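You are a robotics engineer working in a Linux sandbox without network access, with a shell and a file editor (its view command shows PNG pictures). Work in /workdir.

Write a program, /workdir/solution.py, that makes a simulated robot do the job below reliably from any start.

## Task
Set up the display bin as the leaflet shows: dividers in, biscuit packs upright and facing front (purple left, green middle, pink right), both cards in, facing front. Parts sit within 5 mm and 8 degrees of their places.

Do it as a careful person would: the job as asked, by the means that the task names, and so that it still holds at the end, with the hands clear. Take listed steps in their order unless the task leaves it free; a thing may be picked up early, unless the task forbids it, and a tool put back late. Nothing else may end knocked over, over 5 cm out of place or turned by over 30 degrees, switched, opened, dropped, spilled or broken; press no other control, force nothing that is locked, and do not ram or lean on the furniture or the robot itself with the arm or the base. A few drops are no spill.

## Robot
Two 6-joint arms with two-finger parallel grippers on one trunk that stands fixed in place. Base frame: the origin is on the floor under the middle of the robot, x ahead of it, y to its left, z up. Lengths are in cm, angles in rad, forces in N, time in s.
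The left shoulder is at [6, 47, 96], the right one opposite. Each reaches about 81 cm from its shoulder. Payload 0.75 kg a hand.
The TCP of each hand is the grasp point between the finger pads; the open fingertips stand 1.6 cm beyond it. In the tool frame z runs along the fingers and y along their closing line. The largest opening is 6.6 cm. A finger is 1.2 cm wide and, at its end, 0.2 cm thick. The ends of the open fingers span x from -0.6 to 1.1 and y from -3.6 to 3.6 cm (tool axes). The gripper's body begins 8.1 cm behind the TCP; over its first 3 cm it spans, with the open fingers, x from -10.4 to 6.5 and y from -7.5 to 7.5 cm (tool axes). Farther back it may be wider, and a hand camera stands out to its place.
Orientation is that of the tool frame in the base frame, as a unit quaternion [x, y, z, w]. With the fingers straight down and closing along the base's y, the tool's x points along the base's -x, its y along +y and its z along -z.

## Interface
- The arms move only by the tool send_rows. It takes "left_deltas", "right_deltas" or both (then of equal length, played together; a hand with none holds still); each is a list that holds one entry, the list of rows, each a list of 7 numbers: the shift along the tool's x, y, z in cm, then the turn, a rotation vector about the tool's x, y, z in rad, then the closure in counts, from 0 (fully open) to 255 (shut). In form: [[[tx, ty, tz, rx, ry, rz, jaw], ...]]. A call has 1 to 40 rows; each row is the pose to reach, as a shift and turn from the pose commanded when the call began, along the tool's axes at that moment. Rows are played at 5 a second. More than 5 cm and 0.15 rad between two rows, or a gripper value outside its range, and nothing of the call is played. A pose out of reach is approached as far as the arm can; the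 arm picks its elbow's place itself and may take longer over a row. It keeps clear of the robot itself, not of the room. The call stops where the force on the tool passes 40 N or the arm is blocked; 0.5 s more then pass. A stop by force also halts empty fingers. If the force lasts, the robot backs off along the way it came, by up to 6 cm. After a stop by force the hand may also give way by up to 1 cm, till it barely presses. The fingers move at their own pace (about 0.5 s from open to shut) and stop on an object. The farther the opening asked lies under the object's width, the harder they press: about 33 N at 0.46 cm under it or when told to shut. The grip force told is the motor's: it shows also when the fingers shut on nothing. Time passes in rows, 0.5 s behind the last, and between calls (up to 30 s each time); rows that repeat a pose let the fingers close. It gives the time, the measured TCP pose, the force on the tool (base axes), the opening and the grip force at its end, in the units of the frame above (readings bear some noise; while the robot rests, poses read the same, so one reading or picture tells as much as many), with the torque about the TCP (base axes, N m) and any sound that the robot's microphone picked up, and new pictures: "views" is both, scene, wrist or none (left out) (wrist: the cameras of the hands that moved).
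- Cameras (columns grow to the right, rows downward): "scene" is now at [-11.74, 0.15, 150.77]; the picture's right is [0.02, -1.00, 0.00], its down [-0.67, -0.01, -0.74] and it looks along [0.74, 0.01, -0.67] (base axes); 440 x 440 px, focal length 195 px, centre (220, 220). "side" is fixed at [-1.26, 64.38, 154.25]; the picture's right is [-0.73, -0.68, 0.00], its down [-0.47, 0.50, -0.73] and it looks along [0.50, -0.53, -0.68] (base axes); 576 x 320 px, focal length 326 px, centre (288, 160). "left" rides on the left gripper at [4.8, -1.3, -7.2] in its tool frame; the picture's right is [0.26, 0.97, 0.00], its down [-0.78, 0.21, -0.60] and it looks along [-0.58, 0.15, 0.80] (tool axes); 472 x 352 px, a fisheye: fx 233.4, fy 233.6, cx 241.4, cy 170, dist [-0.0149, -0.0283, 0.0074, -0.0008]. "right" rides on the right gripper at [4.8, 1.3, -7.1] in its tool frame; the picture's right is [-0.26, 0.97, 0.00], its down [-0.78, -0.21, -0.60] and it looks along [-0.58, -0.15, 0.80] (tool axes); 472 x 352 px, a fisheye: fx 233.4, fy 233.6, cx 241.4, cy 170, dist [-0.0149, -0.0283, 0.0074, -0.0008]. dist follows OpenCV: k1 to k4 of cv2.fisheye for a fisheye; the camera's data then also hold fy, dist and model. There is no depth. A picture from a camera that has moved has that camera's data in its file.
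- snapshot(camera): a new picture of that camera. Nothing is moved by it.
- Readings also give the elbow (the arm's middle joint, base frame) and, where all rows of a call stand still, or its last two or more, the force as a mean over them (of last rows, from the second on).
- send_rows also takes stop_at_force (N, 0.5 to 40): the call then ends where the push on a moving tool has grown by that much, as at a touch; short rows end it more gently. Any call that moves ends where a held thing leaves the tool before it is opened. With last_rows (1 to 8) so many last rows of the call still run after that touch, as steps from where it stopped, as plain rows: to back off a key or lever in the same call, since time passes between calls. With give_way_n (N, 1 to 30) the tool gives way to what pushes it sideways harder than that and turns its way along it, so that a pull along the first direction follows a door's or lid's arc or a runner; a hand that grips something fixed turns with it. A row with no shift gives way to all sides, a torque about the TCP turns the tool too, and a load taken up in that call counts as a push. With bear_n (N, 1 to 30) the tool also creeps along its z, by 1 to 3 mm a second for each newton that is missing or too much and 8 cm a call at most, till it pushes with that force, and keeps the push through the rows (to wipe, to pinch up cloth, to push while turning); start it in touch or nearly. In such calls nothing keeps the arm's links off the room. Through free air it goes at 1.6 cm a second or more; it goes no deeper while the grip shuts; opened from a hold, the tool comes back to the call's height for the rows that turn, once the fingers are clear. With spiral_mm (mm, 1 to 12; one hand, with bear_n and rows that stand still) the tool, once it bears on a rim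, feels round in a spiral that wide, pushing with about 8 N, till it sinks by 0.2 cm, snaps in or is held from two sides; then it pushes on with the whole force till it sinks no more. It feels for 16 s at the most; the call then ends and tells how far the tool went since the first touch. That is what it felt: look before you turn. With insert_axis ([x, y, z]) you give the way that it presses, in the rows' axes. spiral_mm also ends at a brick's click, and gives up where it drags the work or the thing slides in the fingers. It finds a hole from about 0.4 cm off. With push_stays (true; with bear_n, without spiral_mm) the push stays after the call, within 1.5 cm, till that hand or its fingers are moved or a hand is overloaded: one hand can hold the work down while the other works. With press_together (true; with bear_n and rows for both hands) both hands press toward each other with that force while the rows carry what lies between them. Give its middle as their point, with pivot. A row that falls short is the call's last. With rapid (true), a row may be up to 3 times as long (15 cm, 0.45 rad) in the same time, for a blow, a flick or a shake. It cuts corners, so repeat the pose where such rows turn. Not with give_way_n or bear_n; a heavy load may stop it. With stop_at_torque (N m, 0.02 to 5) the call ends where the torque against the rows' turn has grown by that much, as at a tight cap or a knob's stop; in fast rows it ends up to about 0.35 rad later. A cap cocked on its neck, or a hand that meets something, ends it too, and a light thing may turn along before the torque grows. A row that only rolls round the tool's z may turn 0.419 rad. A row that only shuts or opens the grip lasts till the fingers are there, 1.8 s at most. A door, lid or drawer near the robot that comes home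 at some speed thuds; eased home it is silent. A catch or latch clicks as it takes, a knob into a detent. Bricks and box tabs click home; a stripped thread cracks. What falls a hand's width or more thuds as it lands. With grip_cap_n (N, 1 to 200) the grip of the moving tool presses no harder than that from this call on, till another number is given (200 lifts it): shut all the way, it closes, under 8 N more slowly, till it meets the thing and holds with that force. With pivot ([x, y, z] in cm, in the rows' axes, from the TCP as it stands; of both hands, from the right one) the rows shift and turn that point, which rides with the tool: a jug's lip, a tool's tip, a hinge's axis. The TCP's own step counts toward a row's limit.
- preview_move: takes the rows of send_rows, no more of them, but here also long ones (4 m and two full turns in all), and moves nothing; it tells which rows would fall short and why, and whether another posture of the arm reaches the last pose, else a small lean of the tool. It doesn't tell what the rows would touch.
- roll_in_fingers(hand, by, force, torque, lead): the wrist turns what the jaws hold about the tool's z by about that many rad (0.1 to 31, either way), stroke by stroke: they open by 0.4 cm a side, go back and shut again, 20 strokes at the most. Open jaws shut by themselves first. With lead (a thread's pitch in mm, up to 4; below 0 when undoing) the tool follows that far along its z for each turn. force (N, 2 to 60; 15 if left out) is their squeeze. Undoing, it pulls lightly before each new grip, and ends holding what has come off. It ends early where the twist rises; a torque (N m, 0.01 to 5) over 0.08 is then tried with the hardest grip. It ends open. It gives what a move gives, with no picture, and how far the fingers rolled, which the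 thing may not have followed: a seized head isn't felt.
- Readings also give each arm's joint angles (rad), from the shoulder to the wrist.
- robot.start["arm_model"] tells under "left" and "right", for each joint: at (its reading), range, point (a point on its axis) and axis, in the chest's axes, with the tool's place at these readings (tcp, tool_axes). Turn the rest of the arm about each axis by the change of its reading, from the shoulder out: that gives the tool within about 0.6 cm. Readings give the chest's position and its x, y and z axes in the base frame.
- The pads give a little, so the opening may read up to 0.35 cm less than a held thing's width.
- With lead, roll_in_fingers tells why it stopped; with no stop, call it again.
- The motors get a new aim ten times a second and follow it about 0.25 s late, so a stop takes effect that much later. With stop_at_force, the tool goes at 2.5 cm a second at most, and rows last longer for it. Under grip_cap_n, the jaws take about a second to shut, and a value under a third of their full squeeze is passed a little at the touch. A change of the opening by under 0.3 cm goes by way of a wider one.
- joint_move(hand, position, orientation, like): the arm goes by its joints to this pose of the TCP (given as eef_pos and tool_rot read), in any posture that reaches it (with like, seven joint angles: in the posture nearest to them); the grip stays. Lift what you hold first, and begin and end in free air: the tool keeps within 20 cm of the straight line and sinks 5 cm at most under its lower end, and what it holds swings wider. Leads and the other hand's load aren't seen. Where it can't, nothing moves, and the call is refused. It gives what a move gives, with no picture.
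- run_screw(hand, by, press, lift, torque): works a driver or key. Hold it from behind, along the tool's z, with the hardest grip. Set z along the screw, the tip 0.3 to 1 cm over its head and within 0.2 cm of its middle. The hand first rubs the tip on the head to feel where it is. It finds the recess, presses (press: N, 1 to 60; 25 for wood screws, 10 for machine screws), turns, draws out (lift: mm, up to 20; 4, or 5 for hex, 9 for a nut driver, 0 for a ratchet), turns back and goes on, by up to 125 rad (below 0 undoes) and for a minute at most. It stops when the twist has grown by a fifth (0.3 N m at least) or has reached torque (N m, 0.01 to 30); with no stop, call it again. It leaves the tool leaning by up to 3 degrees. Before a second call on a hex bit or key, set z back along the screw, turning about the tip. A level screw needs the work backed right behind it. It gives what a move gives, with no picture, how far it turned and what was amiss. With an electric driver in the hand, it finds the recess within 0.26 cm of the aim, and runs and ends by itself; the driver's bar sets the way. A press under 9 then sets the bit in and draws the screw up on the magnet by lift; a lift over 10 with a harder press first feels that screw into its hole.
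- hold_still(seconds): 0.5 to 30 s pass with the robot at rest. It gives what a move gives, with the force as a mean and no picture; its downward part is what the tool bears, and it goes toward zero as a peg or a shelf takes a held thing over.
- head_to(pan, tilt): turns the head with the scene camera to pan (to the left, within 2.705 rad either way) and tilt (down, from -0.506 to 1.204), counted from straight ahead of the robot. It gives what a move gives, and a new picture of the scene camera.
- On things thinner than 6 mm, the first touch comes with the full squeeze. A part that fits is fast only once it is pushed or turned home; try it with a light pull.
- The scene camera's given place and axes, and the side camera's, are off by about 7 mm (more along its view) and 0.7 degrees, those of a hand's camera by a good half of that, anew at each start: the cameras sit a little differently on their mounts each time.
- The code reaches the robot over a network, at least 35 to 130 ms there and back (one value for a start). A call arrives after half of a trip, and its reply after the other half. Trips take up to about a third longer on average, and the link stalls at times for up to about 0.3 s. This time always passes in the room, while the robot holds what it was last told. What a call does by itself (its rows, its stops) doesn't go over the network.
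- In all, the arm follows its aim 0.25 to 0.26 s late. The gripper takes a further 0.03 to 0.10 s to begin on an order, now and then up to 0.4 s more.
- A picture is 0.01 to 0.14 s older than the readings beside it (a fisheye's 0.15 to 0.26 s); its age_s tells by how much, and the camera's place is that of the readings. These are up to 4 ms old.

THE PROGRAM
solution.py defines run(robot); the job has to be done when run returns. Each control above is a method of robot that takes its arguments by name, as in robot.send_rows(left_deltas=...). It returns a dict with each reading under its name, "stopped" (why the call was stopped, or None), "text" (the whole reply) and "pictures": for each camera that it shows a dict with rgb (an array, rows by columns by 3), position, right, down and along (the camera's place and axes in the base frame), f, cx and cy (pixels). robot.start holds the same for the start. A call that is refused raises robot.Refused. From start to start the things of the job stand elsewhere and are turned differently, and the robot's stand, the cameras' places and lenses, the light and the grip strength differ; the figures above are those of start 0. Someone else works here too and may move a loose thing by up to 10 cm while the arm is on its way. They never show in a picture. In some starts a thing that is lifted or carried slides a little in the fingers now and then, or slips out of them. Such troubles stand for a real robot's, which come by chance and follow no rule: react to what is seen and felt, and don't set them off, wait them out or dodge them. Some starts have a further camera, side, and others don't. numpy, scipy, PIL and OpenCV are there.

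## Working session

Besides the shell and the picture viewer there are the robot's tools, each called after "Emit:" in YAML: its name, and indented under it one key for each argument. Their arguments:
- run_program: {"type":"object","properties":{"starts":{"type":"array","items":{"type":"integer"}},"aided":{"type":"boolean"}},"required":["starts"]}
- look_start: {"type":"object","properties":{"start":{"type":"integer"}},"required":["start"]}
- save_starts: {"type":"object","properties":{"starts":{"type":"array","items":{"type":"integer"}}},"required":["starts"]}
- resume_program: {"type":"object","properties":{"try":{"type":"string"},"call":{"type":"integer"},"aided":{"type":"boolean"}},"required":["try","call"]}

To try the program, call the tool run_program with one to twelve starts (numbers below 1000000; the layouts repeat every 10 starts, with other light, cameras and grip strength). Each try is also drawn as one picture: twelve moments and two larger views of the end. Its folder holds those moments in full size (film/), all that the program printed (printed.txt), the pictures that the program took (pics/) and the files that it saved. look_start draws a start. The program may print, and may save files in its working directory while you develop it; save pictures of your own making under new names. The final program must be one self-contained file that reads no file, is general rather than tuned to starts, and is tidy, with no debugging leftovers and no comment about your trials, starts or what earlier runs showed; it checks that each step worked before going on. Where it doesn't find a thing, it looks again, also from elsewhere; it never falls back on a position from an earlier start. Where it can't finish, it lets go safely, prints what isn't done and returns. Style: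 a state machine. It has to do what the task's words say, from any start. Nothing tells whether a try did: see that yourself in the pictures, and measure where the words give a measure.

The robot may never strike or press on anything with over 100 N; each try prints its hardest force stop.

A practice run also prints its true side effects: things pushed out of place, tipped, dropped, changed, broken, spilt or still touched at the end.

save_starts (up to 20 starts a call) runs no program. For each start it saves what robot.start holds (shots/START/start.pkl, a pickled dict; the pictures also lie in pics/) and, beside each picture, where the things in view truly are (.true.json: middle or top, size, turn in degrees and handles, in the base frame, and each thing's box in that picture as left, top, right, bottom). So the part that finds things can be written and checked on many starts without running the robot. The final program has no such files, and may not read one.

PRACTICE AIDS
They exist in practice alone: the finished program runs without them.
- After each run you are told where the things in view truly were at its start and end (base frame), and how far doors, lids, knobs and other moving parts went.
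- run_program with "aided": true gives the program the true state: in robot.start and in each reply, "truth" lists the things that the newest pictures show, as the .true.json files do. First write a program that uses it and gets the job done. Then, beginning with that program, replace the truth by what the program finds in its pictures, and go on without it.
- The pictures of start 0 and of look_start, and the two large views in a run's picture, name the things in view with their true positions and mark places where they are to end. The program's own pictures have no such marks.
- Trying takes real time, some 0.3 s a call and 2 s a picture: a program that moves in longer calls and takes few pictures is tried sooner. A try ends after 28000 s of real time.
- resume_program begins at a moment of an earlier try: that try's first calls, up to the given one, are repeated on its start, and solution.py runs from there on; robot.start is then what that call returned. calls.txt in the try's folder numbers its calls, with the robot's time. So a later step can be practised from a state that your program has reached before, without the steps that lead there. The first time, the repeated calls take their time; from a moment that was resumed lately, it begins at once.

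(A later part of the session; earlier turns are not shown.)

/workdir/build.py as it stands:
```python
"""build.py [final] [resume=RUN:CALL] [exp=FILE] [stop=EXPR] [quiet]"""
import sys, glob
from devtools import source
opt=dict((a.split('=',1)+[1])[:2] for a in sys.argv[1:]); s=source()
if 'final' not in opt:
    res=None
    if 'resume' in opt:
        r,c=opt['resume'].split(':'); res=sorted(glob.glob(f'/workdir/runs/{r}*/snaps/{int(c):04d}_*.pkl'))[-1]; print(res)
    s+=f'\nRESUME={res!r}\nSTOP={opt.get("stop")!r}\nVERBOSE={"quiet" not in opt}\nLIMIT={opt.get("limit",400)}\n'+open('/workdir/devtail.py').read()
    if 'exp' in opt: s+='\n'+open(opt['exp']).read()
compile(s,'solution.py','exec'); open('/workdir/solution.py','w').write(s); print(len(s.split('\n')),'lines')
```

```bash
cd /workdir; python build.py limit=2200 quiet; cp -r src /tmp/src_027; cat devtail.py
```

```text
2315 lines


# ================================================================ development wrapper
import io, os, pickle, sys, time, traceback, types
np.set_printoptions(precision=2, suppress=True, linewidth=190)
LOG = {"calls": [], "views": [], "fits": [], "notes": [], "base": 0, "parent": None}


_print, TRACE = print, open("trace.txt", "w")


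def print(*a, **k):
    _print(*a, file=TRACE, flush=True)
    text = " ".join(map(str, a))
    if not text.startswith(("==", "  ", "placed")) or (VERBOSE and not text.startswith("==")): _print(*a)


class Recorder:
    def __init__(self, robot):
        self._r, self.start, self.Refused, self.count, self.time = robot, robot.start, robot.Refused, 0, 0

    def __getattr__(self, name):
        def call(**kw):
            self.count += 1
            try:
                reply = getattr(self._r, name)(**kw)
            except self.Refused as e:
                print("REFUSED", self.count, name, e)
                raise
            self.last = reply
            self.time = reply.get("time", self.time)
            LOG["calls"].append((self.count, name, kw, {k: v for k, v in reply.items() if k != "pictures"}))
            extra = [l for l in reply.get("text", "").split("\n") if any(w in l for w in ("sound", "reach", "heard", "thud", "click"))]
            if reply.get("stopped") or extra:
                print("  [call %d]" % self.count, reply.get("stopped"), extra)
            return reply
        return call


class _P(pickle.Pickler):
    def persistent_id(self, o):
        if isinstance(o, Recorder): return "robot"
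        if isinstance(o, type) and globals().get(o.__name__) is o and o.__module__ == Job.__module__: return o.__name__
        if isinstance(o, View): return "none"
        if isinstance(o, Place): return PLACES.index(o)


def _load(path, robot):
    class U(pickle.Unpickler):
        def persistent_load(self, p): return robot if p == "robot" else None if p == "none" else PLACES[p] if isinstance(p, int) else globals()[p]
    count, job = U(open(path, "rb")).load()
    keep, globals()["Room"] = Room, lambda r: job.room
    for k, v in vars(Job(robot)).items(): vars(job).setdefault(k, v)
    globals()["Room"] = keep
    job.troubles, job.rounds, job.calibrated = Counter(), Counter(), True
    return count, job


def snap(job):
    os.makedirs("snaps", exist_ok=True)
    R = job.room.robot
    with open("snaps/%04d_%s.pkl" % (R.count, job.state), "wb") as f: _P(f).dump((R.count, job))


_vi, _fi = View.__init__, Fit.__init__


def _view(self, arm, picture):
    _vi(self, arm, picture)
    self.number = arm.robot.count if isinstance(arm.robot, Recorder) else -1
    LOG["views"].append(dict(n=self.number, side=arm.side, q=arm.q, width=arm.width, mount=arm.mount, error=arm.error, pose=self.pose,
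                             sum=int(np.asarray(picture["rgb"], np.int64).sum()), pic={k: v for k, v in picture.items() if k != "rgb"}))


def _fit(self, shape, views, guess, sigma, reaches=(8, 5, 3, 2.5), screens=(), own=False):
    _fi(self, shape, views, guess, sigma, reaches, screens, own)
    name = next((k for k, v in SHAPES.items() if v is shape), "group")
    for v, sc in itertools.zip_longest(views, screens):
        if not own:
            uv = v.pixels(carry(self.pose, self.sight(shape, v, 2, sc, own)[0])).astype(np.float16) if self.score > 0.3 else None
            LOG["fits"].append(dict(n=getattr(v, "number", -1), kind=name, guess=guess, pose=self.pose, camera=v.pose, score=self.score,
                                    count=self.count, hits=self.hits, sigma=self.sigma, uv=uv))


_send = Arm.send


def _logged(self, aims, **options):
    before = self.q
    done = _send(self, aims, **options)
    LOG["notes"].append((self.robot.count, self.side, sys._getframe(1).f_code.co_name, before, self.goal, self.way, self.q, self.solve(self.aim), self.held and self.held.kind))
    return done


def report(job):
    room = job.room
    print("  table %.2f" % room.table, "offsets", [np.degrees(a.error[:6] * ERROR_SIZES[:6]).round(1) for a in room.arms])
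    for t in (room.bin, room.rack):
        if t: print("  ", t.kind, t.pose[:2, 3], "%.1f" % heading(t.pose))
    print("  ", len(room.packs), "packs:", "; ".join("%s %.1f %.1f %.0f c%d" % (p.kind[:2], *p.pose[:2, 3], heading(p.pose), p.credit) for p in room.packs))


def run(robot):
    View.__init__, Fit.__init__, Arm.send = _view, _fit, _logged
    R = Recorder(robot)
    t0 = time.time()
    job = None
    try:
        if RESUME:
            R.count, job = _load(RESUME, R)
            LOG["base"], LOG["parent"] = R.count, RESUME
        else:
            LOG["start"] = {k: v for k, v in robot.start.items() if k != "pictures"}
            job = Job(R)
        if "experiment" in globals():
            experiment(job)
        else:
            while job.state and not (STOP and eval(STOP)) and R.count - LOG["base"] < LIMIT:
                snap(job)
                print("==", R.count, job.state, "t=%.0f" % R.time)
                job.step()
    except Exception:
        print("".join(traceback.format_exc().splitlines(True)[-7:]))
    if job:
        snap(job)
        report(job)
    print("calls", R.count, "pictures", len(LOG["views"]), "robot time", R.time, "real %.0f" % (time.time() - t0), "cpu %.0f" % time.process_time())
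    pickle.dump(LOG, open("log.pkl", "wb"))
```

Emit:
run_program:
  starts: [20,21,22,23,24,25,26,27,28,29,30,31]

```text
start 20: the program ran to its end; ended at 1802 s after 1026 calls; force stops 0; side effects: none; picture: runs/027_start20/film.png
truly, at the start (base frame, cm): bin divider middle [72.4, -35.4, 77.6], turned -90.0 degrees; bin divider middle [75.4, -35.4, 77.6], turned -90.0 degrees; price ticket middle [69.2, -35.5, 77.0], turned -90.0 degrees; header card middle [78.4, -35.4, 78.2], turned -90.0 degrees; blueberry biscuit pack middle [59.7, -44.3, 75.0], turned -117.0 degrees; blueberry biscuit pack middle [41.5, 21.9, 75.0], turned -100.0 degrees; blueberry biscuit pack middle [63.7, 31.8, 75.0], turned -56.0 degrees; blueberry biscuit pack middle [33.4, -33.4, 75.0], turned -134.0 degrees; blueberry biscuit pack middle [54.2, 20.1, 75.0], turned -110.0 degrees; matcha biscuit pack middle [46.8, -32.9, 75.0], turned -99.0 degrees; matcha biscuit pack middle [52.2, 31.8, 75.0], turned -94.0 degrees; matcha biscuit pack middle [48.6, -47.6, 75.0], turned -101.0 degrees; matcha biscuit pack middle [52.5, 48.5, 75.0], turned -94.0 degrees; matcha biscuit pack middle [77.4, 39.0, 75.0], turned -92.0 degrees; strawberry biscuit pack middle [42.9, 32.2, 75.0], turned -93.0 degrees; strawberry biscuit pack middle [41.6, -19.9, 75.0], turned -70.0 degrees
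truly, at the end (base frame, cm): bin divider middle [50.8, 5.3, 77.5], turned -177.0 degrees; bin divider middle [51.2, -3.4, 77.5], turned -178.0 degrees; price ticket middle [41.2, 0.5, 77.1], turned -87.0 degrees; header card middle [61.1, 1.4, 82.7], turned -87.0 degrees; blueberry biscuit pack middle [57.3, 9.8, 77.2], turned -87.0 degrees; blueberry biscuit pack middle [47.7, 9.2, 77.2], turned -87.0 degrees; blueberry biscuit pack middle [50.9, 9.4, 77.2], turned -87.0 degrees; blueberry biscuit pack middle [54.1, 9.6, 77.2], turned -87.0 degrees; blueberry biscuit pack middle [44.5, 9.0, 77.2], turned -87.0 degrees; matcha biscuit pack middle [47.7, 0.9, 77.3], turned -87.0 degrees; matcha biscuit pack middle [54.1, 1.0, 77.3], turned -87.0 degrees; matcha biscuit pack middle [50.9, 1.1, 77.3], turned -87.0 degrees; matcha biscuit pack middle [57.3, 1.2, 77.3], turned -87.0 degrees; matcha biscuit pack middle [79.2, 40.0, 75.0], turned 174.0 degrees; strawberry biscuit pack middle [54.9, -7.2, 77.2], turned -87.0 degrees; strawberry biscuit pack middle [51.7, -7.6, 77.2], turned -87.0 degrees
push from [77.78 38.23] -93 expect [78.8  40.19] 178
push from [78.18 38.82] -122 expect [79.22 39.98] 179
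push from [78.47 38.89] -135 expect [78.99 39.51] -164
push from [79.2  39.17] -160 expect [79.93 39.51] 170
green pack 1, push_pack: a pack lies where it cannot be got at
green pack 1, push_pack: a pack lies where it cannot be got at
green pack 1, push_pack: a pack lies where it cannot be got at
green pack 1, push_pack: a pack lies where it cannot be got at
green pack 1, push_pack: a pack lies where it cannot be got at
green pack 1, push_pack: a pack lies where it cannot be got at
green pack 1, push_pack: a pack lies where it cannot be got at
green pack 1, push_pack: a pack lies where it cannot be got at
green pack 1, push_pack: a pack lies where it cannot be got at
pink pack 2, take_pack: the right fingers shut to 0.00 cm, not to 5.80
pink pack 2, take_pack: a pack is not where it was
push from [ 63.28 -21.2 ] -72 expect [ 64.   -22.58] -13
push from [64.91 19.56] -105 expect [64.62 18.8 ] -76
calls 1026 pictures 174 robot time 1801.6 real 1353 cpu 128

start 21: the program ran to its end; ended at 1553 s after 948 calls; force stops 0; side effects: none; picture: runs/027_start21/film.png
truly, at the start (base frame, cm): bin divider middle [67.9, -32.4, 77.6], turned -123.0 degrees; bin divider middle [70.4, -34.1, 77.6], turned -123.0 degrees; price ticket middle [65.2, -30.7, 77.0], turned -123.0 degrees; header card middle [72.9, -35.7, 78.2], turned -123.0 degrees; blueberry biscuit pack middle [55.1, -47.0, 75.0], turned -82.0 degrees; blueberry biscuit pack middle [34.3, 18.8, 75.0], turned -81.0 degrees; blueberry biscuit pack middle [71.6, 33.0, 75.0], turned -87.0 degrees; blueberry biscuit pack middle [45.0, -34.0, 75.0], turned -91.0 degrees; blueberry biscuit pack middle [47.4, 20.5, 75.0], turned -112.0 degrees; matcha biscuit pack middle [52.6, -35.3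, 75.0], turned -89.0 degrees; matcha biscuit pack middle [54.2, 33.6, 75.0], turned -107.0 degrees; matcha biscuit pack middle [36.6, -45.2, 75.0], turned -77.0 degrees; matcha biscuit pack middle [52.5, 45.2, 75.0], turned -88.0 degrees; matcha biscuit pack middle [62.2, 46.1, 75.0], turned -97.0 degrees; strawberry biscuit pack middle [37.1, 31.9, 75.0], turned -68.0 degrees; strawberry biscuit pack middle [33.7, -16.0, 75.0], turned -52.0 degrees
truly, at the end (base frame, cm): bin divider middle [51.1, 5.2, 77.5], turned -177.0 degrees; bin divider middle [51.6, -3.4, 77.5], turned -177.0 degrees; price ticket middle [41.6, 0.3, 77.1], turned -87.0 degrees; header card middle [61.4, 1.3, 82.7], turned -87.0 degrees; blueberry biscuit pack middle [54.3, 9.6, 77.2], turned -87.0 degrees; blueberry biscuit pack middle [47.9, 9.3, 77.2], turned -87.0 degrees; blueberry biscuit pack middle [44.7, 9.0, 77.2], turned -87.0 degrees; blueberry biscuit pack middle [57.5, 9.7, 77.2], turned -87.0 degrees; blueberry biscuit pack middle [51.1, 9.4, 77.2], turned -87.0 degrees; matcha biscuit pack middle [48.1, 0.8, 77.3], turned -87.0 degrees; matcha biscuit pack middle [54.5, 1.0, 77.3], turned -87.0 degrees; matcha biscuit pack middle [44.8, 0.3, 77.3], turned -87.0 degrees; matcha biscuit pack middle [51.4, 0.7, 77.3], turned -87.0 degrees; matcha biscuit pack middle [57.6, 1.2, 77.3], turned -87.0 degrees; strawberry biscuit pack middle [58.2, -7.5, 77.3], turned -87.0 degrees; strawberry biscuit pack middle [48.8, -7.7, 77.2], turned -87.0 degrees
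push from [71.77 32.98] -87 expect [70.43 32.64] -24
push from [71.37 32.46] -59 expect [70.73 32.14] -28
push from [64.72 19.51] -115 expect [64.31 18.  ] -56
calls 948 pictures 167 robot time 1553.1 real 1259 cpu 100

start 22: the program ran to its end; ended at 3740 s after 2209 calls; force stops 0; side effects: none; picture: runs/027_start22/film.png
truly, at the start (base frame, cm): bin divider middle [74.1, -34.7, 77.6], turned -62.0 degrees; bin divider middle [76.8, -33.3, 77.6], turned -62.0 degrees; price ticket middle [71.3, -36.2, 77.0], turned -62.0 degrees; header card middle [79.5, -31.9, 78.2], turned -62.0 degrees; blueberry biscuit pack middle [55.3, -44.6, 75.0], turned -111.0 degrees; blueberry biscuit pack middle [37.5, 21.7, 75.0], turned -108.0 degrees; blueberry biscuit pack middle [70.6, 33.8, 75.0], turned -66.0 degrees; blueberry biscuit pack middle [44.4, -31.9, 75.0], turned -126.0 degrees; blueberry biscuit pack middle [54.1, 21.6, 75.0], turned -116.0 degrees; matcha biscuit pack middle [54.1, -32.3, 75.0], turned -86.0 degrees; matcha biscuit pack middle [53.1, 32.3, 75.0], turned -8.0 degrees; matcha biscuit pack middle [45.4, -47.0, 75.0], turned -69.0 degrees; matcha biscuit pack middle [53.4, 48.6, 75.0], turned -85.0 degrees; matcha biscuit pack middle [62.5, 49.3, 75.0], turned -83.0 degrees; strawberry biscuit pack middle [43.9, 31.8, 75.0], turned -84.0 degrees; strawberry biscuit pack middle [45.7, -20.1, 75.0], turned -98.0 degrees
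truly, at the end (base frame, cm): bin divider middle [59.3, -34.3, 77.6], turned -86.0 degrees; bin divider middle [62.9, -34.1, 77.6], turned -86.0 degrees; price ticket middle [56.4, -34.6, 77.0], turned -86.0 degrees; header card middle [65.3, -33.9, 78.2], turned -86.0 degrees; blueberry biscuit pack middle [48.3, 9.4, 77.3], turned -86.0 degrees; blueberry biscuit pack middle [38.7, 8.8, 77.3], turned -86.0 degrees; blueberry biscuit pack middle [70.6, 33.8, 75.0], turned -66.0 degrees; blueberry biscuit pack middle [50.7, -35.3, 75.4], turned -117.0 degrees; blueberry biscuit pack middle [41.9, 9.1, 77.3], turned -86.0 degrees; matcha biscuit pack middle [36.1, -0.1, 77.3], turned -86.0 degrees; matcha biscuit pack middle [42.5, 0.7, 77.3], turned -86.0 degrees; matcha biscuit pack middle [39.2, 0.1, 77.3], turned -86.0 degrees; matcha biscuit pack middle [45.7, 0.7, 77.3], turned -86.0 degrees; matcha biscuit pack middle [48.8, 0.9, 77.3], turned -86.0 degrees; strawberry biscuit pack middle [46.2, -7.9, 77.3], turned -86.0 degrees; strawberry biscuit pack middle [43.0, -8.2, 77.3], turned -86.0 degrees
t divider, shift_pack: a pack is not where it was
left divider, shift_pack: a pack is not where it was
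left divider, shift_pack: a pack is not where it was
left divider, shift_pack: a pack is not where it was
left divider, shift_pack: a pack is not where it was
right divider, shift_pack: a pack is not where it was
right divider, shift_pack: a pack is not where it was
right divider, shift_pack: a pack is not where it was
right divider, shift_pack: a pack is not where it was
right divider, shift_pack: a pack is not where it was
right divider, shift_pack: a pack is not where it was
right divider, shift_pack: a pack is not where it was
right divider, shift_pack: a pack is not where it was
right divider, shift_pack: a pack is not where it was
purple pack 4, take_pack: a pack is not where it was
purple pack 4, take_pack: a pack is not where it was
purple pack 4, take_pack: a pack is not where it was
purple pack 4, take_pack: a pack is not where it was
purple pack 4, take_pack: a pack is not where it was
purple pack 4, take_pack: a pack is not where it was
purple pack 4, take_pack: a pack is not where it was
purple pack 4, take_pack: a pack is not where it was
purple pack 4, take_pack: a pack is not where it was
purple pack 1, take_pack: a pack is not where it was
purple pack 1, take_pack: a pack is not where it was
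purple pack 1, take_pack: a pack is not where it was
purple pack 1, take_pack: a pack is not where it was
purple pack 1, take_pack: a pack is not where it was
purple pack 1, take_pack: a pack is not where it was
purple pack 1, take_pack: a pack is not where it was
purple pack 1, take_pack: a pack is not where it was
purple pack 1, take_pack: a pack is not where it was
push from [64.75 21.81] -87 expect [64.71 21.  ] -58
price ticket, shift_pack: a pack is not where it was
price ticket, shift_pack: a pack is not where it was
price ticket, shift_pack: a pack is not where it was
price ticket, shift_pack: a pack is not where it was
price ticket, shift_pack: a pack is not where it was
price ticket, shift_pack: a pack is not where it was
price ticket, shift_pack: a pack is not where it was
price ticket, shift_pack: a pack is not where it was
price ticket, shift_pack: a pack is not where it was
header card, shift_pack: a pack is not where it was
header card, shift_pack: a pack is not where it was
header card, shift_pack: a pack is not where it was
header card, shift_pack: a pack is not where it was
calls 2209 pictures 588 robot time 3739.7 real 2552 cpu 347

start 23: the program ran to its end; ended at 2782 s after 1661 calls; force stops 0; side effects: w bin header is still touched; picture: runs/027_start23/film.png
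truly, at the start (base frame, cm): bin divider middle [65.7, -35.1, 77.6], turned -104.0 degrees; bin divider middle [68.6, -35.8, 77.6], turned -104.0 degrees; price ticket middle [62.6, -34.3, 77.0], turned -104.0 degrees; header card middle [71.6, -36.5, 78.2], turned -104.0 degrees; blueberry biscuit pack middle [54.8, -45.8, 75.0], turned -89.0 degrees; blueberry biscuit pack middle [31.1, 15.7, 75.0], turned -81.0 degrees; blueberry biscuit pack middle [74.1, 31.6, 75.0], turned -93.0 degrees; blueberry biscuit pack middle [38.5, -31.9, 75.0], turned -97.0 degrees; blueberry biscuit pack middle [55.4, 20.8, 75.0], turned -108.0 degrees; matcha biscuit pack middle [52.4, -32.7, 75.0], turned -69.0 degrees; matcha biscuit pack middle [55.2, 31.2, 75.0], turned -78.0 degrees; matcha biscuit pack middle [45.1, -44.3, 75.0], turned -86.0 degrees; matcha biscuit pack middle [53.3, 46.3, 75.0], turned -94.0 degrees; matcha biscuit pack middle [61.9, 42.2, 75.0], turned -93.0 degrees; strawberry biscuit pack middle [42.4, 25.3, 75.0], turned -2.0 degrees; strawberry biscuit pack middle [41.2, -21.2, 75.0], turned -117.0 degrees
truly, at the end (base frame, cm): bin divider middle [42.2, 4.9, 77.5], turned -177.0 degrees; bin divider middle [42.7, -3.6, 77.5], turned -177.0 degrees; price ticket middle [32.6, 0.2, 77.1], turned -87.0 degrees; header card middle [53.3, -0.5, 90.8], turned -87.0 degrees; blueberry biscuit pack middle [45.0, 9.4, 77.3], turned -87.0 degrees; blueberry biscuit pack middle [41.8, 9.0, 77.3], turned -87.0 degrees; blueberry biscuit pack middle [35.4, 8.7, 77.3], turned -87.0 degrees; blueberry biscuit pack middle [48.2, 9.5, 77.3], turned -87.0 degrees; blueberry biscuit pack middle [38.6, 9.0, 77.3], turned -87.0 degrees; matcha biscuit pack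 middle [39.1, 0.5, 77.3], turned -87.0 degrees; matcha biscuit pack middle [45.5, 0.8, 77.3], turned -87.0 degrees; matcha biscuit pack middle [35.9, 0.2, 77.3], turned -87.0 degrees; matcha biscuit pack middle [42.3, 0.5, 77.3], turned -87.0 degrees; matcha biscuit pack middle [48.7, 1.0, 77.3], turned -87.0 degrees; strawberry biscuit pack middle [37.8, 20.3, 75.0], turned 126.0 degrees; strawberry biscuit pack middle [46.4, -7.9, 77.2], turned -87.0 degrees
push from [73.71 31.03] -94 expect [73.87 29.48] -34
pink pack 5, hand_over: the left hand was stopped on its way
push from [63.4  19.87] -90 expect [63.33 19.07] -60
push from [ 61.82 -20.38] -75 expect [ 61.7  -19.18] -93
pink pack 1, take_pack: no pink pack is to be seen
pink pack 1, take_pack: no pink pack is to be seen
pink pack 1, take_pack: no pink pack is to be seen
pink pack 1, take_pack: no pink pack is to be seen
pink pack 1, take_pack: no pink pack is to be seen
pink pack 1, take_pack: no pink pack is to be seen
pink pack 1, take_pack: no pink pack is to be seen
pink pack 1, take_pack: no pink pack is to be seen
pink pack 1, take_pack: no pink pack is to be seen
header card, insert: the header part does not show in the right hand
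header card, insert: the header part does not show in the right hand
header card, insert: the header part does not show in the right hand
header card, insert: the header part does not show in the right hand
header card, insert: the header part does not show in the right hand
header card, insert: the header part does not show in the right hand
header card, insert: the header part does not show in the right hand
header card, insert: the header part does not show in the right hand
header card, insert: the header part does not show in the right hand
calls 1661 pictures 351 robot time 2782.4 real 1982 cpu 196

start 24: the program ran to its end; ended at 1670 s after 985 calls; force stops 0; side effects: none; picture: runs/027_start24/film.png
truly, at the start (base frame, cm): bin divider middle [66.1, -37.5, 77.6], turned -84.0 degrees; bin divider middle [69.1, -37.2, 77.6], turned -84.0 degrees; price ticket middle [63.0, -37.8, 77.0], turned -84.0 degrees; header card middle [72.1, -36.9, 78.2], turned -84.0 degrees; blueberry biscuit pack middle [52.4, -44.6, 75.0], turned -85.0 degrees; blueberry biscuit pack middle [39.2, 21.8, 75.0], turned -110.0 degrees; blueberry biscuit pack middle [67.2, 32.6, 75.0], turned -95.0 degrees; blueberry biscuit pack middle [33.9, -30.1, 75.0], turned -103.0 degrees; blueberry biscuit pack middle [51.6, 20.8, 75.0], turned -107.0 degrees; matcha biscuit pack middle [48.1, -32.5, 75.0], turned -99.0 degrees; matcha biscuit pack middle [55.2, 34.0, 75.0], turned -81.0 degrees; matcha biscuit pack middle [40.7, -42.3, 75.0], turned -84.0 degrees; matcha biscuit pack middle [54.3, 44.1, 75.0], turned -76.0 degrees; matcha biscuit pack middle [77.6, 35.0, 75.0], turned -115.0 degrees; strawberry biscuit pack middle [46.7, 33.0, 75.0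], turned -81.0 degrees; strawberry biscuit pack middle [33.4, -13.3, 75.0], turned -99.0 degrees
truly, at the end (base frame, cm): bin divider middle [50.6, 4.9, 77.5], turned -176.0 degrees; bin divider middle [51.1, -3.8, 77.5], turned -177.0 degrees; price ticket middle [41.0, -0.1, 77.1], turned -86.0 degrees; header card middle [61.2, 1.1, 82.7], turned -86.0 degrees; blueberry biscuit pack middle [53.6, 9.3, 77.3], turned -86.0 degrees; blueberry biscuit pack middle [50.6, 9.0, 77.2], turned -86.0 degrees; blueberry biscuit pack middle [44.2, 8.6, 77.2], turned -86.0 degrees; blueberry biscuit pack middle [56.7, 9.4, 77.3], turned -86.0 degrees; blueberry biscuit pack middle [47.3, 8.9, 77.3], turned -86.0 degrees; matcha biscuit pack middle [47.6, 0.2, 77.3], turned -86.0 degrees; matcha biscuit pack middle [54.0, 0.8, 77.3], turned -86.0 degrees; matcha biscuit pack middle [50.8, 0.2, 77.3], turned -86.0 degrees; matcha biscuit pack middle [57.2, 0.8, 77.3], turned -86.0 degrees; matcha biscuit pack middle [44.4, 0.1, 77.3], turned -86.0 degrees; strawberry biscuit pack middle [54.8, -7.9, 77.2], turned -87.0 degrees; strawberry biscuit pack middle [45.2, -8.4, 77.2], turned -86.0 degrees
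left divider, shift_pack: a pack is not where it was
push from [67.   32.63] -94 expect [66.87 31.84] -65
push from [77.44 35.07] -115 expect [78.33 36.35] -174
calls 985 pictures 174 robot time 1670.4 real 1317 cpu 102

start 25: the program ran to its end; ended at 1774 s after 1064 calls; force stops 0; side effects: none; picture: runs/027_start25/film.png
truly, at the start (base frame, cm): bin divider middle [65.7, -36.3, 77.6], turned -98.0 degrees; bin divider middle [68.7, -36.7, 77.6], turned -98.0 degrees; price ticket middle [62.6, -35.9, 77.0], turned -98.0 degrees; header card middle [71.7, -37.1, 78.2], turned -98.0 degrees; blueberry biscuit pack middle [66.0, -53.1, 75.0], turned 118.0 degrees; blueberry biscuit pack middle [35.5, 9.8, 75.0], turned -62.0 degrees; blueberry biscuit pack middle [63.5, 28.0, 75.0], turned -92.0 degrees; blueberry biscuit pack middle [32.7, -31.2, 75.0], turned -129.0 degrees; blueberry biscuit pack middle [45.7, 15.6, 75.0], turned -75.0 degrees; matcha biscuit pack middle [51.7, -36.8, 75.0], turned -76.0 degrees; matcha biscuit pack middle [55.5, 21.0, 75.0], turned -94.0 degrees; matcha biscuit pack middle [53.3, -53.9, 75.0], turned -56.0 degrees; matcha biscuit pack middle [52.4, 34.7, 75.0], turned -81.0 degrees; matcha biscuit pack middle [64.6, 41.6, 75.0], turned -96.0 degrees; strawberry biscuit pack middle [43.3, 28.7, 75.0], turned -92.0 degrees; strawberry biscuit pack middle [45.6, -25.3, 75.0], turned -90.0 degrees
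truly, at the end (base frame, cm): bin divider middle [51.0, 0.1, 77.5], turned -178.0 degrees; bin divider middle [51.4, -8.5, 77.5], turned -178.0 degrees; price ticket middle [41.5, -4.6, 77.1], turned -88.0 degrees; header card middle [61.6, -3.8, 82.7], turned -88.0 degrees; blueberry biscuit pack middle [44.7, 4.0, 77.2], turned -88.0 degrees; blueberry biscuit pack middle [51.1, 4.3, 77.2], turned -88.0 degrees; blueberry biscuit pack middle [57.5, 4.6, 77.2], turned -88.0 degrees; blueberry biscuit pack middle [47.9, 4.2, 77.2], turned -88.0 degrees; blueberry biscuit pack middle [54.3, 4.3, 77.2], turned -88.0 degrees; matcha biscuit pack middle [47.9, -4.3, 77.3], turned -88.0 degrees; matcha biscuit pack middle [57.5, -4.1, 77.3], turned -88.0 degrees; matcha biscuit pack middle [51.4, -4.1, 77.2], turned -88.0 degrees; matcha biscuit pack middle [54.3, -4.0, 77.3], turned -88.0 degrees; matcha biscuit pack middle [44.8, -4.4, 77.3], turned -88.0 degrees; strawberry biscuit pack middle [58.0, -12.4, 77.3], turned -88.0 degrees; strawberry biscuit pack middle [48.5, -12.9, 77.2], turned -88.0 degrees
purple pack 1, shift_pack: the right hand was stopped
push from [ 65.91 -51.3 ] 99 expect [ 65.67 -50.42] 72
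push from [66.14 15.3 ] -105 expect [65.98 13.75] -46
header card, take_plate: the right hand cannot reach its goal
header card, take_plate: the right hand cannot reach its goal
header card, take_plate: the right hand cannot reach its goal
header card, take_plate: the right hand cannot reach its goal
calls 1064 pictures 180 robot time 1774.3 real 1354 cpu 113

start 26: the program ran to its end; ended at 1846 s after 1110 calls; force stops 0; side effects: none; picture: runs/027_start26/film.png
truly, at the start (base frame, cm): bin divider middle [71.3, -37.5, 77.6], turned -59.0 degrees; bin divider middle [73.9, -35.9, 77.6], turned -59.0 degrees; price ticket middle [68.6, -39.1, 77.0], turned -59.0 degrees; header card middle [76.5, -34.4, 78.2], turned -59.0 degrees; blueberry biscuit pack middle [54.0, -44.3, 75.0], turned -78.0 degrees; blueberry biscuit pack middle [44.9, 21.5, 75.0], turned -110.0 degrees; blueberry biscuit pack middle [62.3, 31.1, 75.0], turned -98.0 degrees; blueberry biscuit pack middle [39.5, -31.9, 75.0], turned -131.0 degrees; blueberry biscuit pack middle [54.8, 20.1, 75.0], turned -90.0 degrees; matcha biscuit pack middle [52.6, -33.8, 75.0], turned -87.0 degrees; matcha biscuit pack middle [52.8, 32.7, 75.0], turned -98.0 degrees; matcha biscuit pack middle [39.2, -44.3, 75.0], turned -51.0 degrees; matcha biscuit pack middle [57.0, 44.7, 75.0], turned -91.0 degrees; matcha biscuit pack middle [73.8, 34.4, 75.0], turned -97.0 degrees; strawberry biscuit pack middle [43.9, 32.3, 75.0], turned -107.0 degrees; strawberry biscuit pack middle [45.6, -19.8, 75.0], turned -75.0 degrees
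truly, at the end (base frame, cm): bin divider middle [51.2, 3.5, 77.5], turned 177.0 degrees; bin divider middle [50.8, -5.0, 77.5], turned 177.0 degrees; price ticket middle [41.1, -0.4, 77.1], turned -93.0 degrees; header card middle [61.4, -1.2, 82.7], turned -93.0 degrees; blueberry biscuit pack middle [45.2, 8.1, 77.2], turned -93.0 degrees; blueberry biscuit pack middle [51.6, 7.6, 77.2], turned -93.0 degrees; blueberry biscuit pack middle [48.4, 7.8, 77.2], turned -93.0 degrees; blueberry biscuit pack middle [58.0, 7.5, 77.2], turned -93.0 degrees; blueberry biscuit pack middle [54.8, 7.5, 77.2], turned -93.0 degrees; matcha biscuit pack middle [47.7, -0.4, 77.3], turned -93.0 degrees; matcha biscuit pack middle [57.3, -1.0, 77.3], turned -93.0 degrees; matcha biscuit pack middle [50.9, -0.7, 77.3], turned -93.0 degrees; matcha biscuit pack middle [54.1, -1.2, 77.3], turned -93.0 degrees; matcha biscuit pack middle [44.5, -0.6, 77.3], turned -93.0 degrees; strawberry biscuit pack middle [54.0, -9.5, 77.3], turned -93.0 degrees; strawberry biscuit pack middle [50.8, -9.5, 77.2], turned -93.0 degrees
left divider, shift_pack: the right hand was stopped
green pack 5, take_pack: the left hand was stopped
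green pack 4, take_pack: the right hand was stopped
green pack 4, hand_over: the right hand was stopped on its way
push from [73.73 34.88] -97 expect [75.12 34.99] -34
push from [75.69 35.23] -50 expect [76.15 34.57] -21
push from [65.33 21.43] -96 expect [65.49 22.23] -66
calls 1110 pictures 182 robot time 1846.0 real 1398 cpu 112

start 27: the program ran to its end; ended at 1595 s after 954 calls; force stops 0; side effects: none; picture: runs/027_start27/film.png
truly, at the start (base frame, cm): bin divider middle [75.6, -31.4, 77.6], turned -121.0 degrees; bin divider middle [78.2, -33.0, 77.6], turned -121.0 degrees; price ticket middle [72.9, -29.8, 77.0], turned -121.0 degrees; header card middle [80.8, -34.6, 78.2], turned -121.0 degrees; blueberry biscuit pack middle [57.6, -46.6, 75.0], turned -60.0 degrees; blueberry biscuit pack middle [38.3, 21.2, 75.0], turned -90.0 degrees; blueberry biscuit pack middle [72.2, 33.8, 75.0], turned -78.0 degrees; blueberry biscuit pack middle [34.7, -31.8, 75.0], turned -119.0 degrees; blueberry biscuit pack middle [48.3, 21.2, 75.0], turned -106.0 degrees; matcha biscuit pack middle [56.9, -33.7, 75.0], turned 81.0 degrees; matcha biscuit pack middle [55.4, 33.2, 75.0], turned -56.0 degrees; matcha biscuit pack middle [39.4, -44.5, 75.0], turned -102.0 degrees; matcha biscuit pack middle [55.0, 45.0, 75.0], turned -91.0 degrees; matcha biscuit pack middle [68.2, 45.7, 75.0], turned -115.0 degrees; strawberry biscuit pack middle [34.9, 32.4, 75.0], turned -73.0 degrees; strawberry biscuit pack middle [32.0, -15.1, 75.0], turned -87.0 degrees
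truly, at the end (base frame, cm): bin divider middle [50.9, 3.9, 77.5], turned 178.0 degrees; bin divider middle [50.6, -4.6, 77.5], turned 178.0 degrees; price ticket middle [40.9, 0.0, 77.1], turned -92.0 degrees; header card middle [79.0, -35.1, 78.2], turned -123.0 degrees; blueberry biscuit pack middle [57.7, 7.9, 77.2], turned -92.0 degrees; blueberry biscuit pack middle [51.3, 8.0, 77.2], turned -92.0 degrees; blueberry biscuit pack middle [44.9, 8.2, 77.2], turned -92.0 degrees; blueberry biscuit pack middle [54.5, 8.0, 77.2], turned -92.0 degrees; blueberry biscuit pack middle [48.1, 8.1, 77.2], turned -92.0 degrees; matcha biscuit pack middle [47.5, -0.2, 77.3], turned -92.0 degrees; matcha biscuit pack middle [57.1, -0.9, 77.3], turned -92.0 degrees; matcha biscuit pack middle [50.7, -0.3, 77.3], turned -92.0 degrees; matcha biscuit pack middle [53.9, -0.6, 77.3], turned -92.0 degrees; matcha biscuit pack middle [44.3, -0.4, 77.3], turned -92.0 degrees; strawberry biscuit pack middle [47.5, -8.6, 77.2], turned -92.0 degrees; strawberry biscuit pack middle [50.7, -8.6, 77.2], turned -92.0 degrees
push from [71.14 34.32] -77 expect [71.25 33.53] -47
push from [ 58.67 -19.41] -67 expect [ 59.34 -20.4 ] -85
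header card, take_plate: the right hand cannot reach its goal
header card, take_plate: the right hand cannot reach its goal
header card, take_plate: the right hand cannot reach its goal
header card, take_plate: the right hand cannot reach its goal
header card, take_plate: the right hand cannot reach its goal
header card, take_plate: the right hand cannot reach its goal
header card, take_plate: the right hand cannot reach its goal
header card, take_plate: the right hand cannot reach its goal
header card, take_plate: the right hand cannot reach its goal
calls 954 pictures 168 robot time 1595.3 real 1225 cpu 103

start 28: the program ran to its end; ended at 1712 s after 1021 calls; force stops 0; side effects: none; picture: runs/027_start28/film.png
truly, at the start (base frame, cm): bin divider middle [73.3, -34.9, 77.6], turned -109.0 degrees; bin divider middle [76.1, -35.8, 77.6], turned -109.0 degrees; price ticket middle [70.3, -33.8, 77.0], turned -109.0 degrees; header card middle [79.0, -36.8, 78.2], turned -109.0 degrees; blueberry biscuit pack middle [57.7, -44.2, 75.0], turned -152.0 degrees; blueberry biscuit pack middle [35.5, 17.1, 75.0], turned -83.0 degrees; blueberry biscuit pack middle [62.3, 32.4, 75.0], turned -92.0 degrees; blueberry biscuit pack middle [33.6, -23.4, 75.0], turned -62.0 degrees; blueberry biscuit pack middle [46.0, 20.7, 75.0], turned -70.0 degrees; matcha biscuit pack middle [47.4, -33.0, 75.0], turned -59.0 degrees; matcha biscuit pack middle [54.3, 33.2, 75.0], turned -86.0 degrees; matcha biscuit pack middle [36.6, -40.5, 75.0], turned -59.0 degrees; matcha biscuit pack middle [54.7, 48.6, 75.0], turned -113.0 degrees; matcha biscuit pack middle [76.8, 39.5, 75.0], turned -103.0 degrees; strawberry biscuit pack middle [40.9,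 33.3, 75.0], turned -112.0 degrees; strawberry biscuit pack middle [45.3, -21.6, 75.0], turned -77.0 degrees
truly, at the end (base frame, cm): bin divider middle [50.8, 5.5, 77.5], turned -177.0 degrees; bin divider middle [51.1, -3.1, 77.5], turned -178.0 degrees; price ticket middle [41.3, 0.8, 77.1], turned -88.0 degrees; header card middle [61.3, 1.5, 82.7], turned -88.0 degrees; blueberry biscuit pack middle [54.0, 9.8, 77.2], turned -88.0 degrees; blueberry biscuit pack middle [44.4, 9.1, 77.2], turned -88.0 degrees; blueberry biscuit pack middle [50.8, 9.6, 77.2], turned -88.0 degrees; blueberry biscuit pack middle [57.2, 10.1, 77.2], turned -88.0 degrees; blueberry biscuit pack middle [47.6, 9.4, 77.2], turned -88.0 degrees; matcha biscuit pack middle [47.6, 1.2, 77.3], turned -88.0 degrees; matcha biscuit pack middle [54.4, 1.2, 77.2], turned -88.0 degrees; matcha biscuit pack middle [50.9, 1.2, 77.3], turned -88.0 degrees; matcha biscuit pack middle [57.3, 1.6, 77.3], turned -88.0 degrees; matcha biscuit pack middle [44.5, 0.9, 77.3], turned -88.0 degrees; strawberry biscuit pack middle [54.8, -7.2, 77.2], turned -88.0 degrees; strawberry biscuit pack middle [51.6, -7.4, 77.2], turned -88.0 degrees
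left divider, shift_pack: the left fingers shut to 0.06 cm, not to 5.80
left divider, shift_pack: a pack is not where it was
push from [38.36  8.69] -82 expect [37.12 11.2 ] -85
push from [77.33 39.2 ] -103 expect [77.67 36.67] -21
push from [64.39 21.43] -97 expect [64.21 20.64] -68
calls 1021 pictures 176 robot time 1712.0 real 1313 cpu 107

start 29: the program ran to its end; ended at 1612 s after 939 calls; force stops 0; side effects: w bin ticket is still touched; picture: runs/027_start29/film.png
truly, at the start (base frame, cm): bin divider middle [67.0, -41.1, 77.6], turned -75.0 degrees; bin divider middle [69.9, -40.3, 77.6], turned -75.0 degrees; price ticket middle [63.9, -41.9, 77.0], turned -75.0 degrees; header card middle [72.8, -39.6, 78.2], turned -75.0 degrees; blueberry biscuit pack middle [54.7, -52.7, 75.0], turned -84.0 degrees; blueberry biscuit pack middle [37.1, 17.1, 75.0], turned -47.0 degrees; blueberry biscuit pack middle [67.3, 27.5, 75.0], turned -48.0 degrees; blueberry biscuit pack middle [35.1, -27.5, 75.0], turned -75.0 degrees; blueberry biscuit pack middle [56.0, 16.0, 75.0], turned -94.0 degrees; matcha biscuit pack middle [54.6, -38.4, 75.0], turned -67.0 degrees; matcha biscuit pack middle [57.6, 26.9, 75.0], turned -87.0 degrees; matcha biscuit pack middle [32.3, -47.0, 75.0], turned -47.0 degrees; matcha biscuit pack middle [53.2, 38.6, 75.0], turned -108.0 degrees; matcha biscuit pack middle [66.4, 43.9, 75.0], turned -80.0 degrees; strawberry biscuit pack middle [34.6, 28.3, 75.0], turned -74.0 degrees; strawberry biscuit pack middle [35.5, -14.7, 75.0], turned -119.0 degrees
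truly, at the end (base frame, cm): bin divider middle [41.1, -0.4, 77.5], turned -175.0 degrees; bin divider middle [41.8, -8.8, 77.5], turned -175.0 degrees; price ticket middle [31.4, -6.3, 83.8], turned -85.0 degrees; header card middle [62.1, -39.5, 78.2], turned -75.0 degrees; blueberry biscuit pack middle [37.5, 3.9, 77.3], turned -85.0 degrees; blueberry biscuit pack middle [40.8, 3.7, 77.3], turned -85.0 degrees; blueberry biscuit pack middle [46.9, 4.7, 77.3], turned -85.0 degrees; blueberry biscuit pack middle [34.2, 3.3, 77.3], turned -85.0 degrees; blueberry biscuit pack middle [44.1, 4.1, 77.2], turned -85.0 degrees; matcha biscuit pack middle [38.5, -4.9, 77.2], turned -85.0 degrees; matcha biscuit pack middle [47.8, -4.3, 77.3], turned -85.0 degrees; matcha biscuit pack middle [41.5, -4.6, 77.3], turned -85.0 degrees; matcha biscuit pack middle [44.7, -4.4, 77.3], turned -85.0 degrees; matcha biscuit pack middle [35.0, -5.2, 77.3], turned -85.0 degrees; strawberry biscuit pack middle [48.4, -12.5, 77.3], turned -85.0 degrees; strawberry biscuit pack middle [35.7, -14.0, 77.3], turned -85.0 degrees
purple pack 3, take_pack: the right fingers shut to 0.00 cm, not to 5.80
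purple pack 3, take_pack: a pack has moved
push from [67.01 43.46] -81 expect [67.07 42.66] -51
push from [65.76 14.75] -106 expect [65.59 13.2 ] -47
push from [65.91 13.42] -75 expect [66.05 12.63] -45
price ticket, insert: the left hand was stopped on its way
price ticket, recover: the right hand was stopped
price ticket, insert: the right hand was stopped on its way
price ticket, insert: the right hand was stopped on its way
price ticket, recover: the right hand was stopped
price ticket, insert: the right hand was stopped on its way
price ticket, insert: the right hand was stopped on its way
price ticket, insert: the right hand was stopped on its way
price ticket, recover: the right hand was stopped
header card, insert: the right hand cannot reach its goal
header card, recover: the right hand was stopped
header card, insert: the right hand cannot reach its goal
header card, recover: the right hand was stopped
header card, insert: the right hand cannot reach its goal
header card, recover: the right hand was stopped
header card, insert: the right hand cannot reach its goal
header card, recover: the right hand was stopped
header card, insert: the right hand cannot reach its goal
header card, recover: the right hand was stopped
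calls 939 pictures 155 robot time 1611.9 real 1219 cpu 96

start 30: the program ran to its end; ended at 1730 s after 992 calls; force stops 0; side effects: none; picture: runs/027_start30/film.png
truly, at the start (base frame, cm): bin divider middle [72.4, -35.4, 77.6], turned -90.0 degrees; bin divider middle [75.4, -35.4, 77.6], turned -90.0 degrees; price ticket middle [69.2, -35.5, 77.0], turned -90.0 degrees; header card middle [78.4, -35.4, 78.2], turned -90.0 degrees; blueberry biscuit pack middle [59.7, -44.3, 75.0], turned -117.0 degrees; blueberry biscuit pack middle [41.5, 21.9, 75.0], turned -100.0 degrees; blueberry biscuit pack middle [63.7, 31.8, 75.0], turned -56.0 degrees; blueberry biscuit pack middle [33.4, -33.4, 75.0], turned -134.0 degrees; blueberry biscuit pack middle [54.2, 20.1, 75.0], turned -110.0 degrees; matcha biscuit pack middle [46.8, -32.9, 75.0], turned -99.0 degrees; matcha biscuit pack middle [52.2, 31.8, 75.0], turned -94.0 degrees; matcha biscuit pack middle [48.6, -47.6, 75.0], turned -101.0 degrees; matcha biscuit pack middle [52.5, 48.5, 75.0], turned -94.0 degrees; matcha biscuit pack middle [77.4, 39.0, 75.0], turned -92.0 degrees; strawberry biscuit pack middle [42.9, 32.2, 75.0], turned -93.0 degrees; strawberry biscuit pack middle [41.6, -19.9, 75.0], turned -70.0 degrees
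truly, at the end (base frame, cm): bin divider middle [50.5, 4.9, 77.5], turned -178.0 degrees; bin divider middle [50.8, -3.7, 77.5], turned -178.0 degrees; price ticket middle [41.0, 0.2, 77.1], turned -88.0 degrees; header card middle [61.0, 0.9, 82.7], turned -88.0 degrees; blueberry biscuit pack middle [56.9, 9.4, 77.2], turned -88.0 degrees; blueberry biscuit pack middle [47.4, 8.8, 77.2], turned -88.0 degrees; blueberry biscuit pack middle [50.6, 9.0, 77.2], turned -88.0 degrees; blueberry biscuit pack middle [53.7, 9.3, 77.2], turned -88.0 degrees; blueberry biscuit pack middle [44.2, 8.7, 77.2], turned -88.0 degrees; matcha biscuit pack middle [50.6, 0.7, 77.3], turned -88.0 degrees; matcha biscuit pack middle [53.8, 0.5, 77.3], turned -87.0 degrees; matcha biscuit pack middle [47.4, 0.4, 77.3], turned -88.0 degrees; matcha biscuit pack middle [57.0, 1.1, 77.3], turned -88.0 degrees; matcha biscuit pack middle [44.4, 0.4, 77.3], turned -88.0 degrees; strawberry biscuit pack middle [54.5, -7.9, 77.2], turned -88.0 degrees; strawberry biscuit pack middle [51.3, -7.9, 77.2], turned -88.0 degrees
left divider, shift_pack: the right fingers shut to 0.00 cm, not to 5.80
left divider, shift_pack: a pack is not where it was
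push from [77.74 38.29] -93 expect [78.75 40.26] 178
push from [64.9  19.58] -105 expect [64.61 18.82] -76
push from [65.14 19.01] -80 expect [65.2  18.21] -51
calls 992 pictures 171 robot time 1729.6 real 1291 cpu 103

start 31: the program ran to its end; ended at 1573 s after 972 calls; force stops 0; side effects: none; picture: runs/027_start31/film.png
truly, at the start (base frame, cm): bin divider middle [67.9, -32.4, 77.6], turned -123.0 degrees; bin divider middle [70.4, -34.1, 77.6], turned -123.0 degrees; price ticket middle [65.2, -30.7, 77.0], turned -123.0 degrees; header card middle [72.9, -35.7, 78.2], turned -123.0 degrees; blueberry biscuit pack middle [55.1, -47.0, 75.0], turned -82.0 degrees; blueberry biscuit pack middle [34.3, 18.8, 75.0], turned -81.0 degrees; blueberry biscuit pack middle [71.6, 33.0, 75.0], turned -87.0 degrees; blueberry biscuit pack middle [45.0, -34.0, 75.0], turned -91.0 degrees; blueberry biscuit pack middle [47.4, 20.5, 75.0], turned -112.0 degrees; matcha biscuit pack middle [52.6, -35.3, 75.0], turned -89.0 degrees; matcha biscuit pack middle [54.2, 33.6, 75.0], turned -107.0 degrees; matcha biscuit pack middle [36.6, -45.2, 75.0], turned -77.0 degrees; matcha biscuit pack middle [52.5, 45.2, 75.0], turned -88.0 degrees; matcha biscuit pack middle [62.2, 46.1, 75.0], turned -97.0 degrees; strawberry biscuit pack middle [37.1, 31.9, 75.0], turned -68.0 degrees; strawberry biscuit pack middle [33.7, -16.0, 75.0], turned -52.0 degrees
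truly, at the end (base frame, cm): bin divider middle [51.0, 3.7, 77.5], turned 177.0 degrees; bin divider middle [50.6, -4.9, 77.5], turned 177.0 degrees; price ticket middle [41.0, -0.2, 77.1], turned -93.0 degrees; header card middle [60.8, -1.0, 82.7], turned -93.0 degrees; blueberry biscuit pack middle [57.9, 7.7, 77.2], turned -93.0 degrees; blueberry biscuit pack middle [51.5, 7.8, 77.2], turned -93.0 degrees; blueberry biscuit pack middle [45.1, 8.0, 77.2], turned -93.0 degrees; blueberry biscuit pack middle [48.3, 8.0, 77.2], turned -93.0 degrees; blueberry biscuit pack middle [54.7, 7.8, 77.2], turned -93.0 degrees; matcha biscuit pack middle [47.5, -0.2, 77.3], turned -93.0 degrees; matcha biscuit pack middle [53.9, -0.8, 77.3], turned -93.0 degrees; matcha biscuit pack middle [44.3, -0.2, 77.3], turned -93.0 degrees; matcha biscuit pack middle [50.7, -0.7, 77.3], turned -93.0 degrees; matcha biscuit pack middle [57.1, -1.0, 77.3], turned -93.0 degrees; strawberry biscuit pack middle [57.0, -9.5, 77.2], turned -93.0 degrees; strawberry biscuit pack middle [47.5, -8.8, 77.2], turned -93.0 degrees
purple pack 5, take_pack: a pack is not where it was
push from [71.77 32.96] -87 expect [70.43 32.61] -24
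push from [64.69 19.54] -114 expect [64.3  18.04] -55
calls 972 pictures 169 robot time 1572.5 real 1272 cpu 96
```

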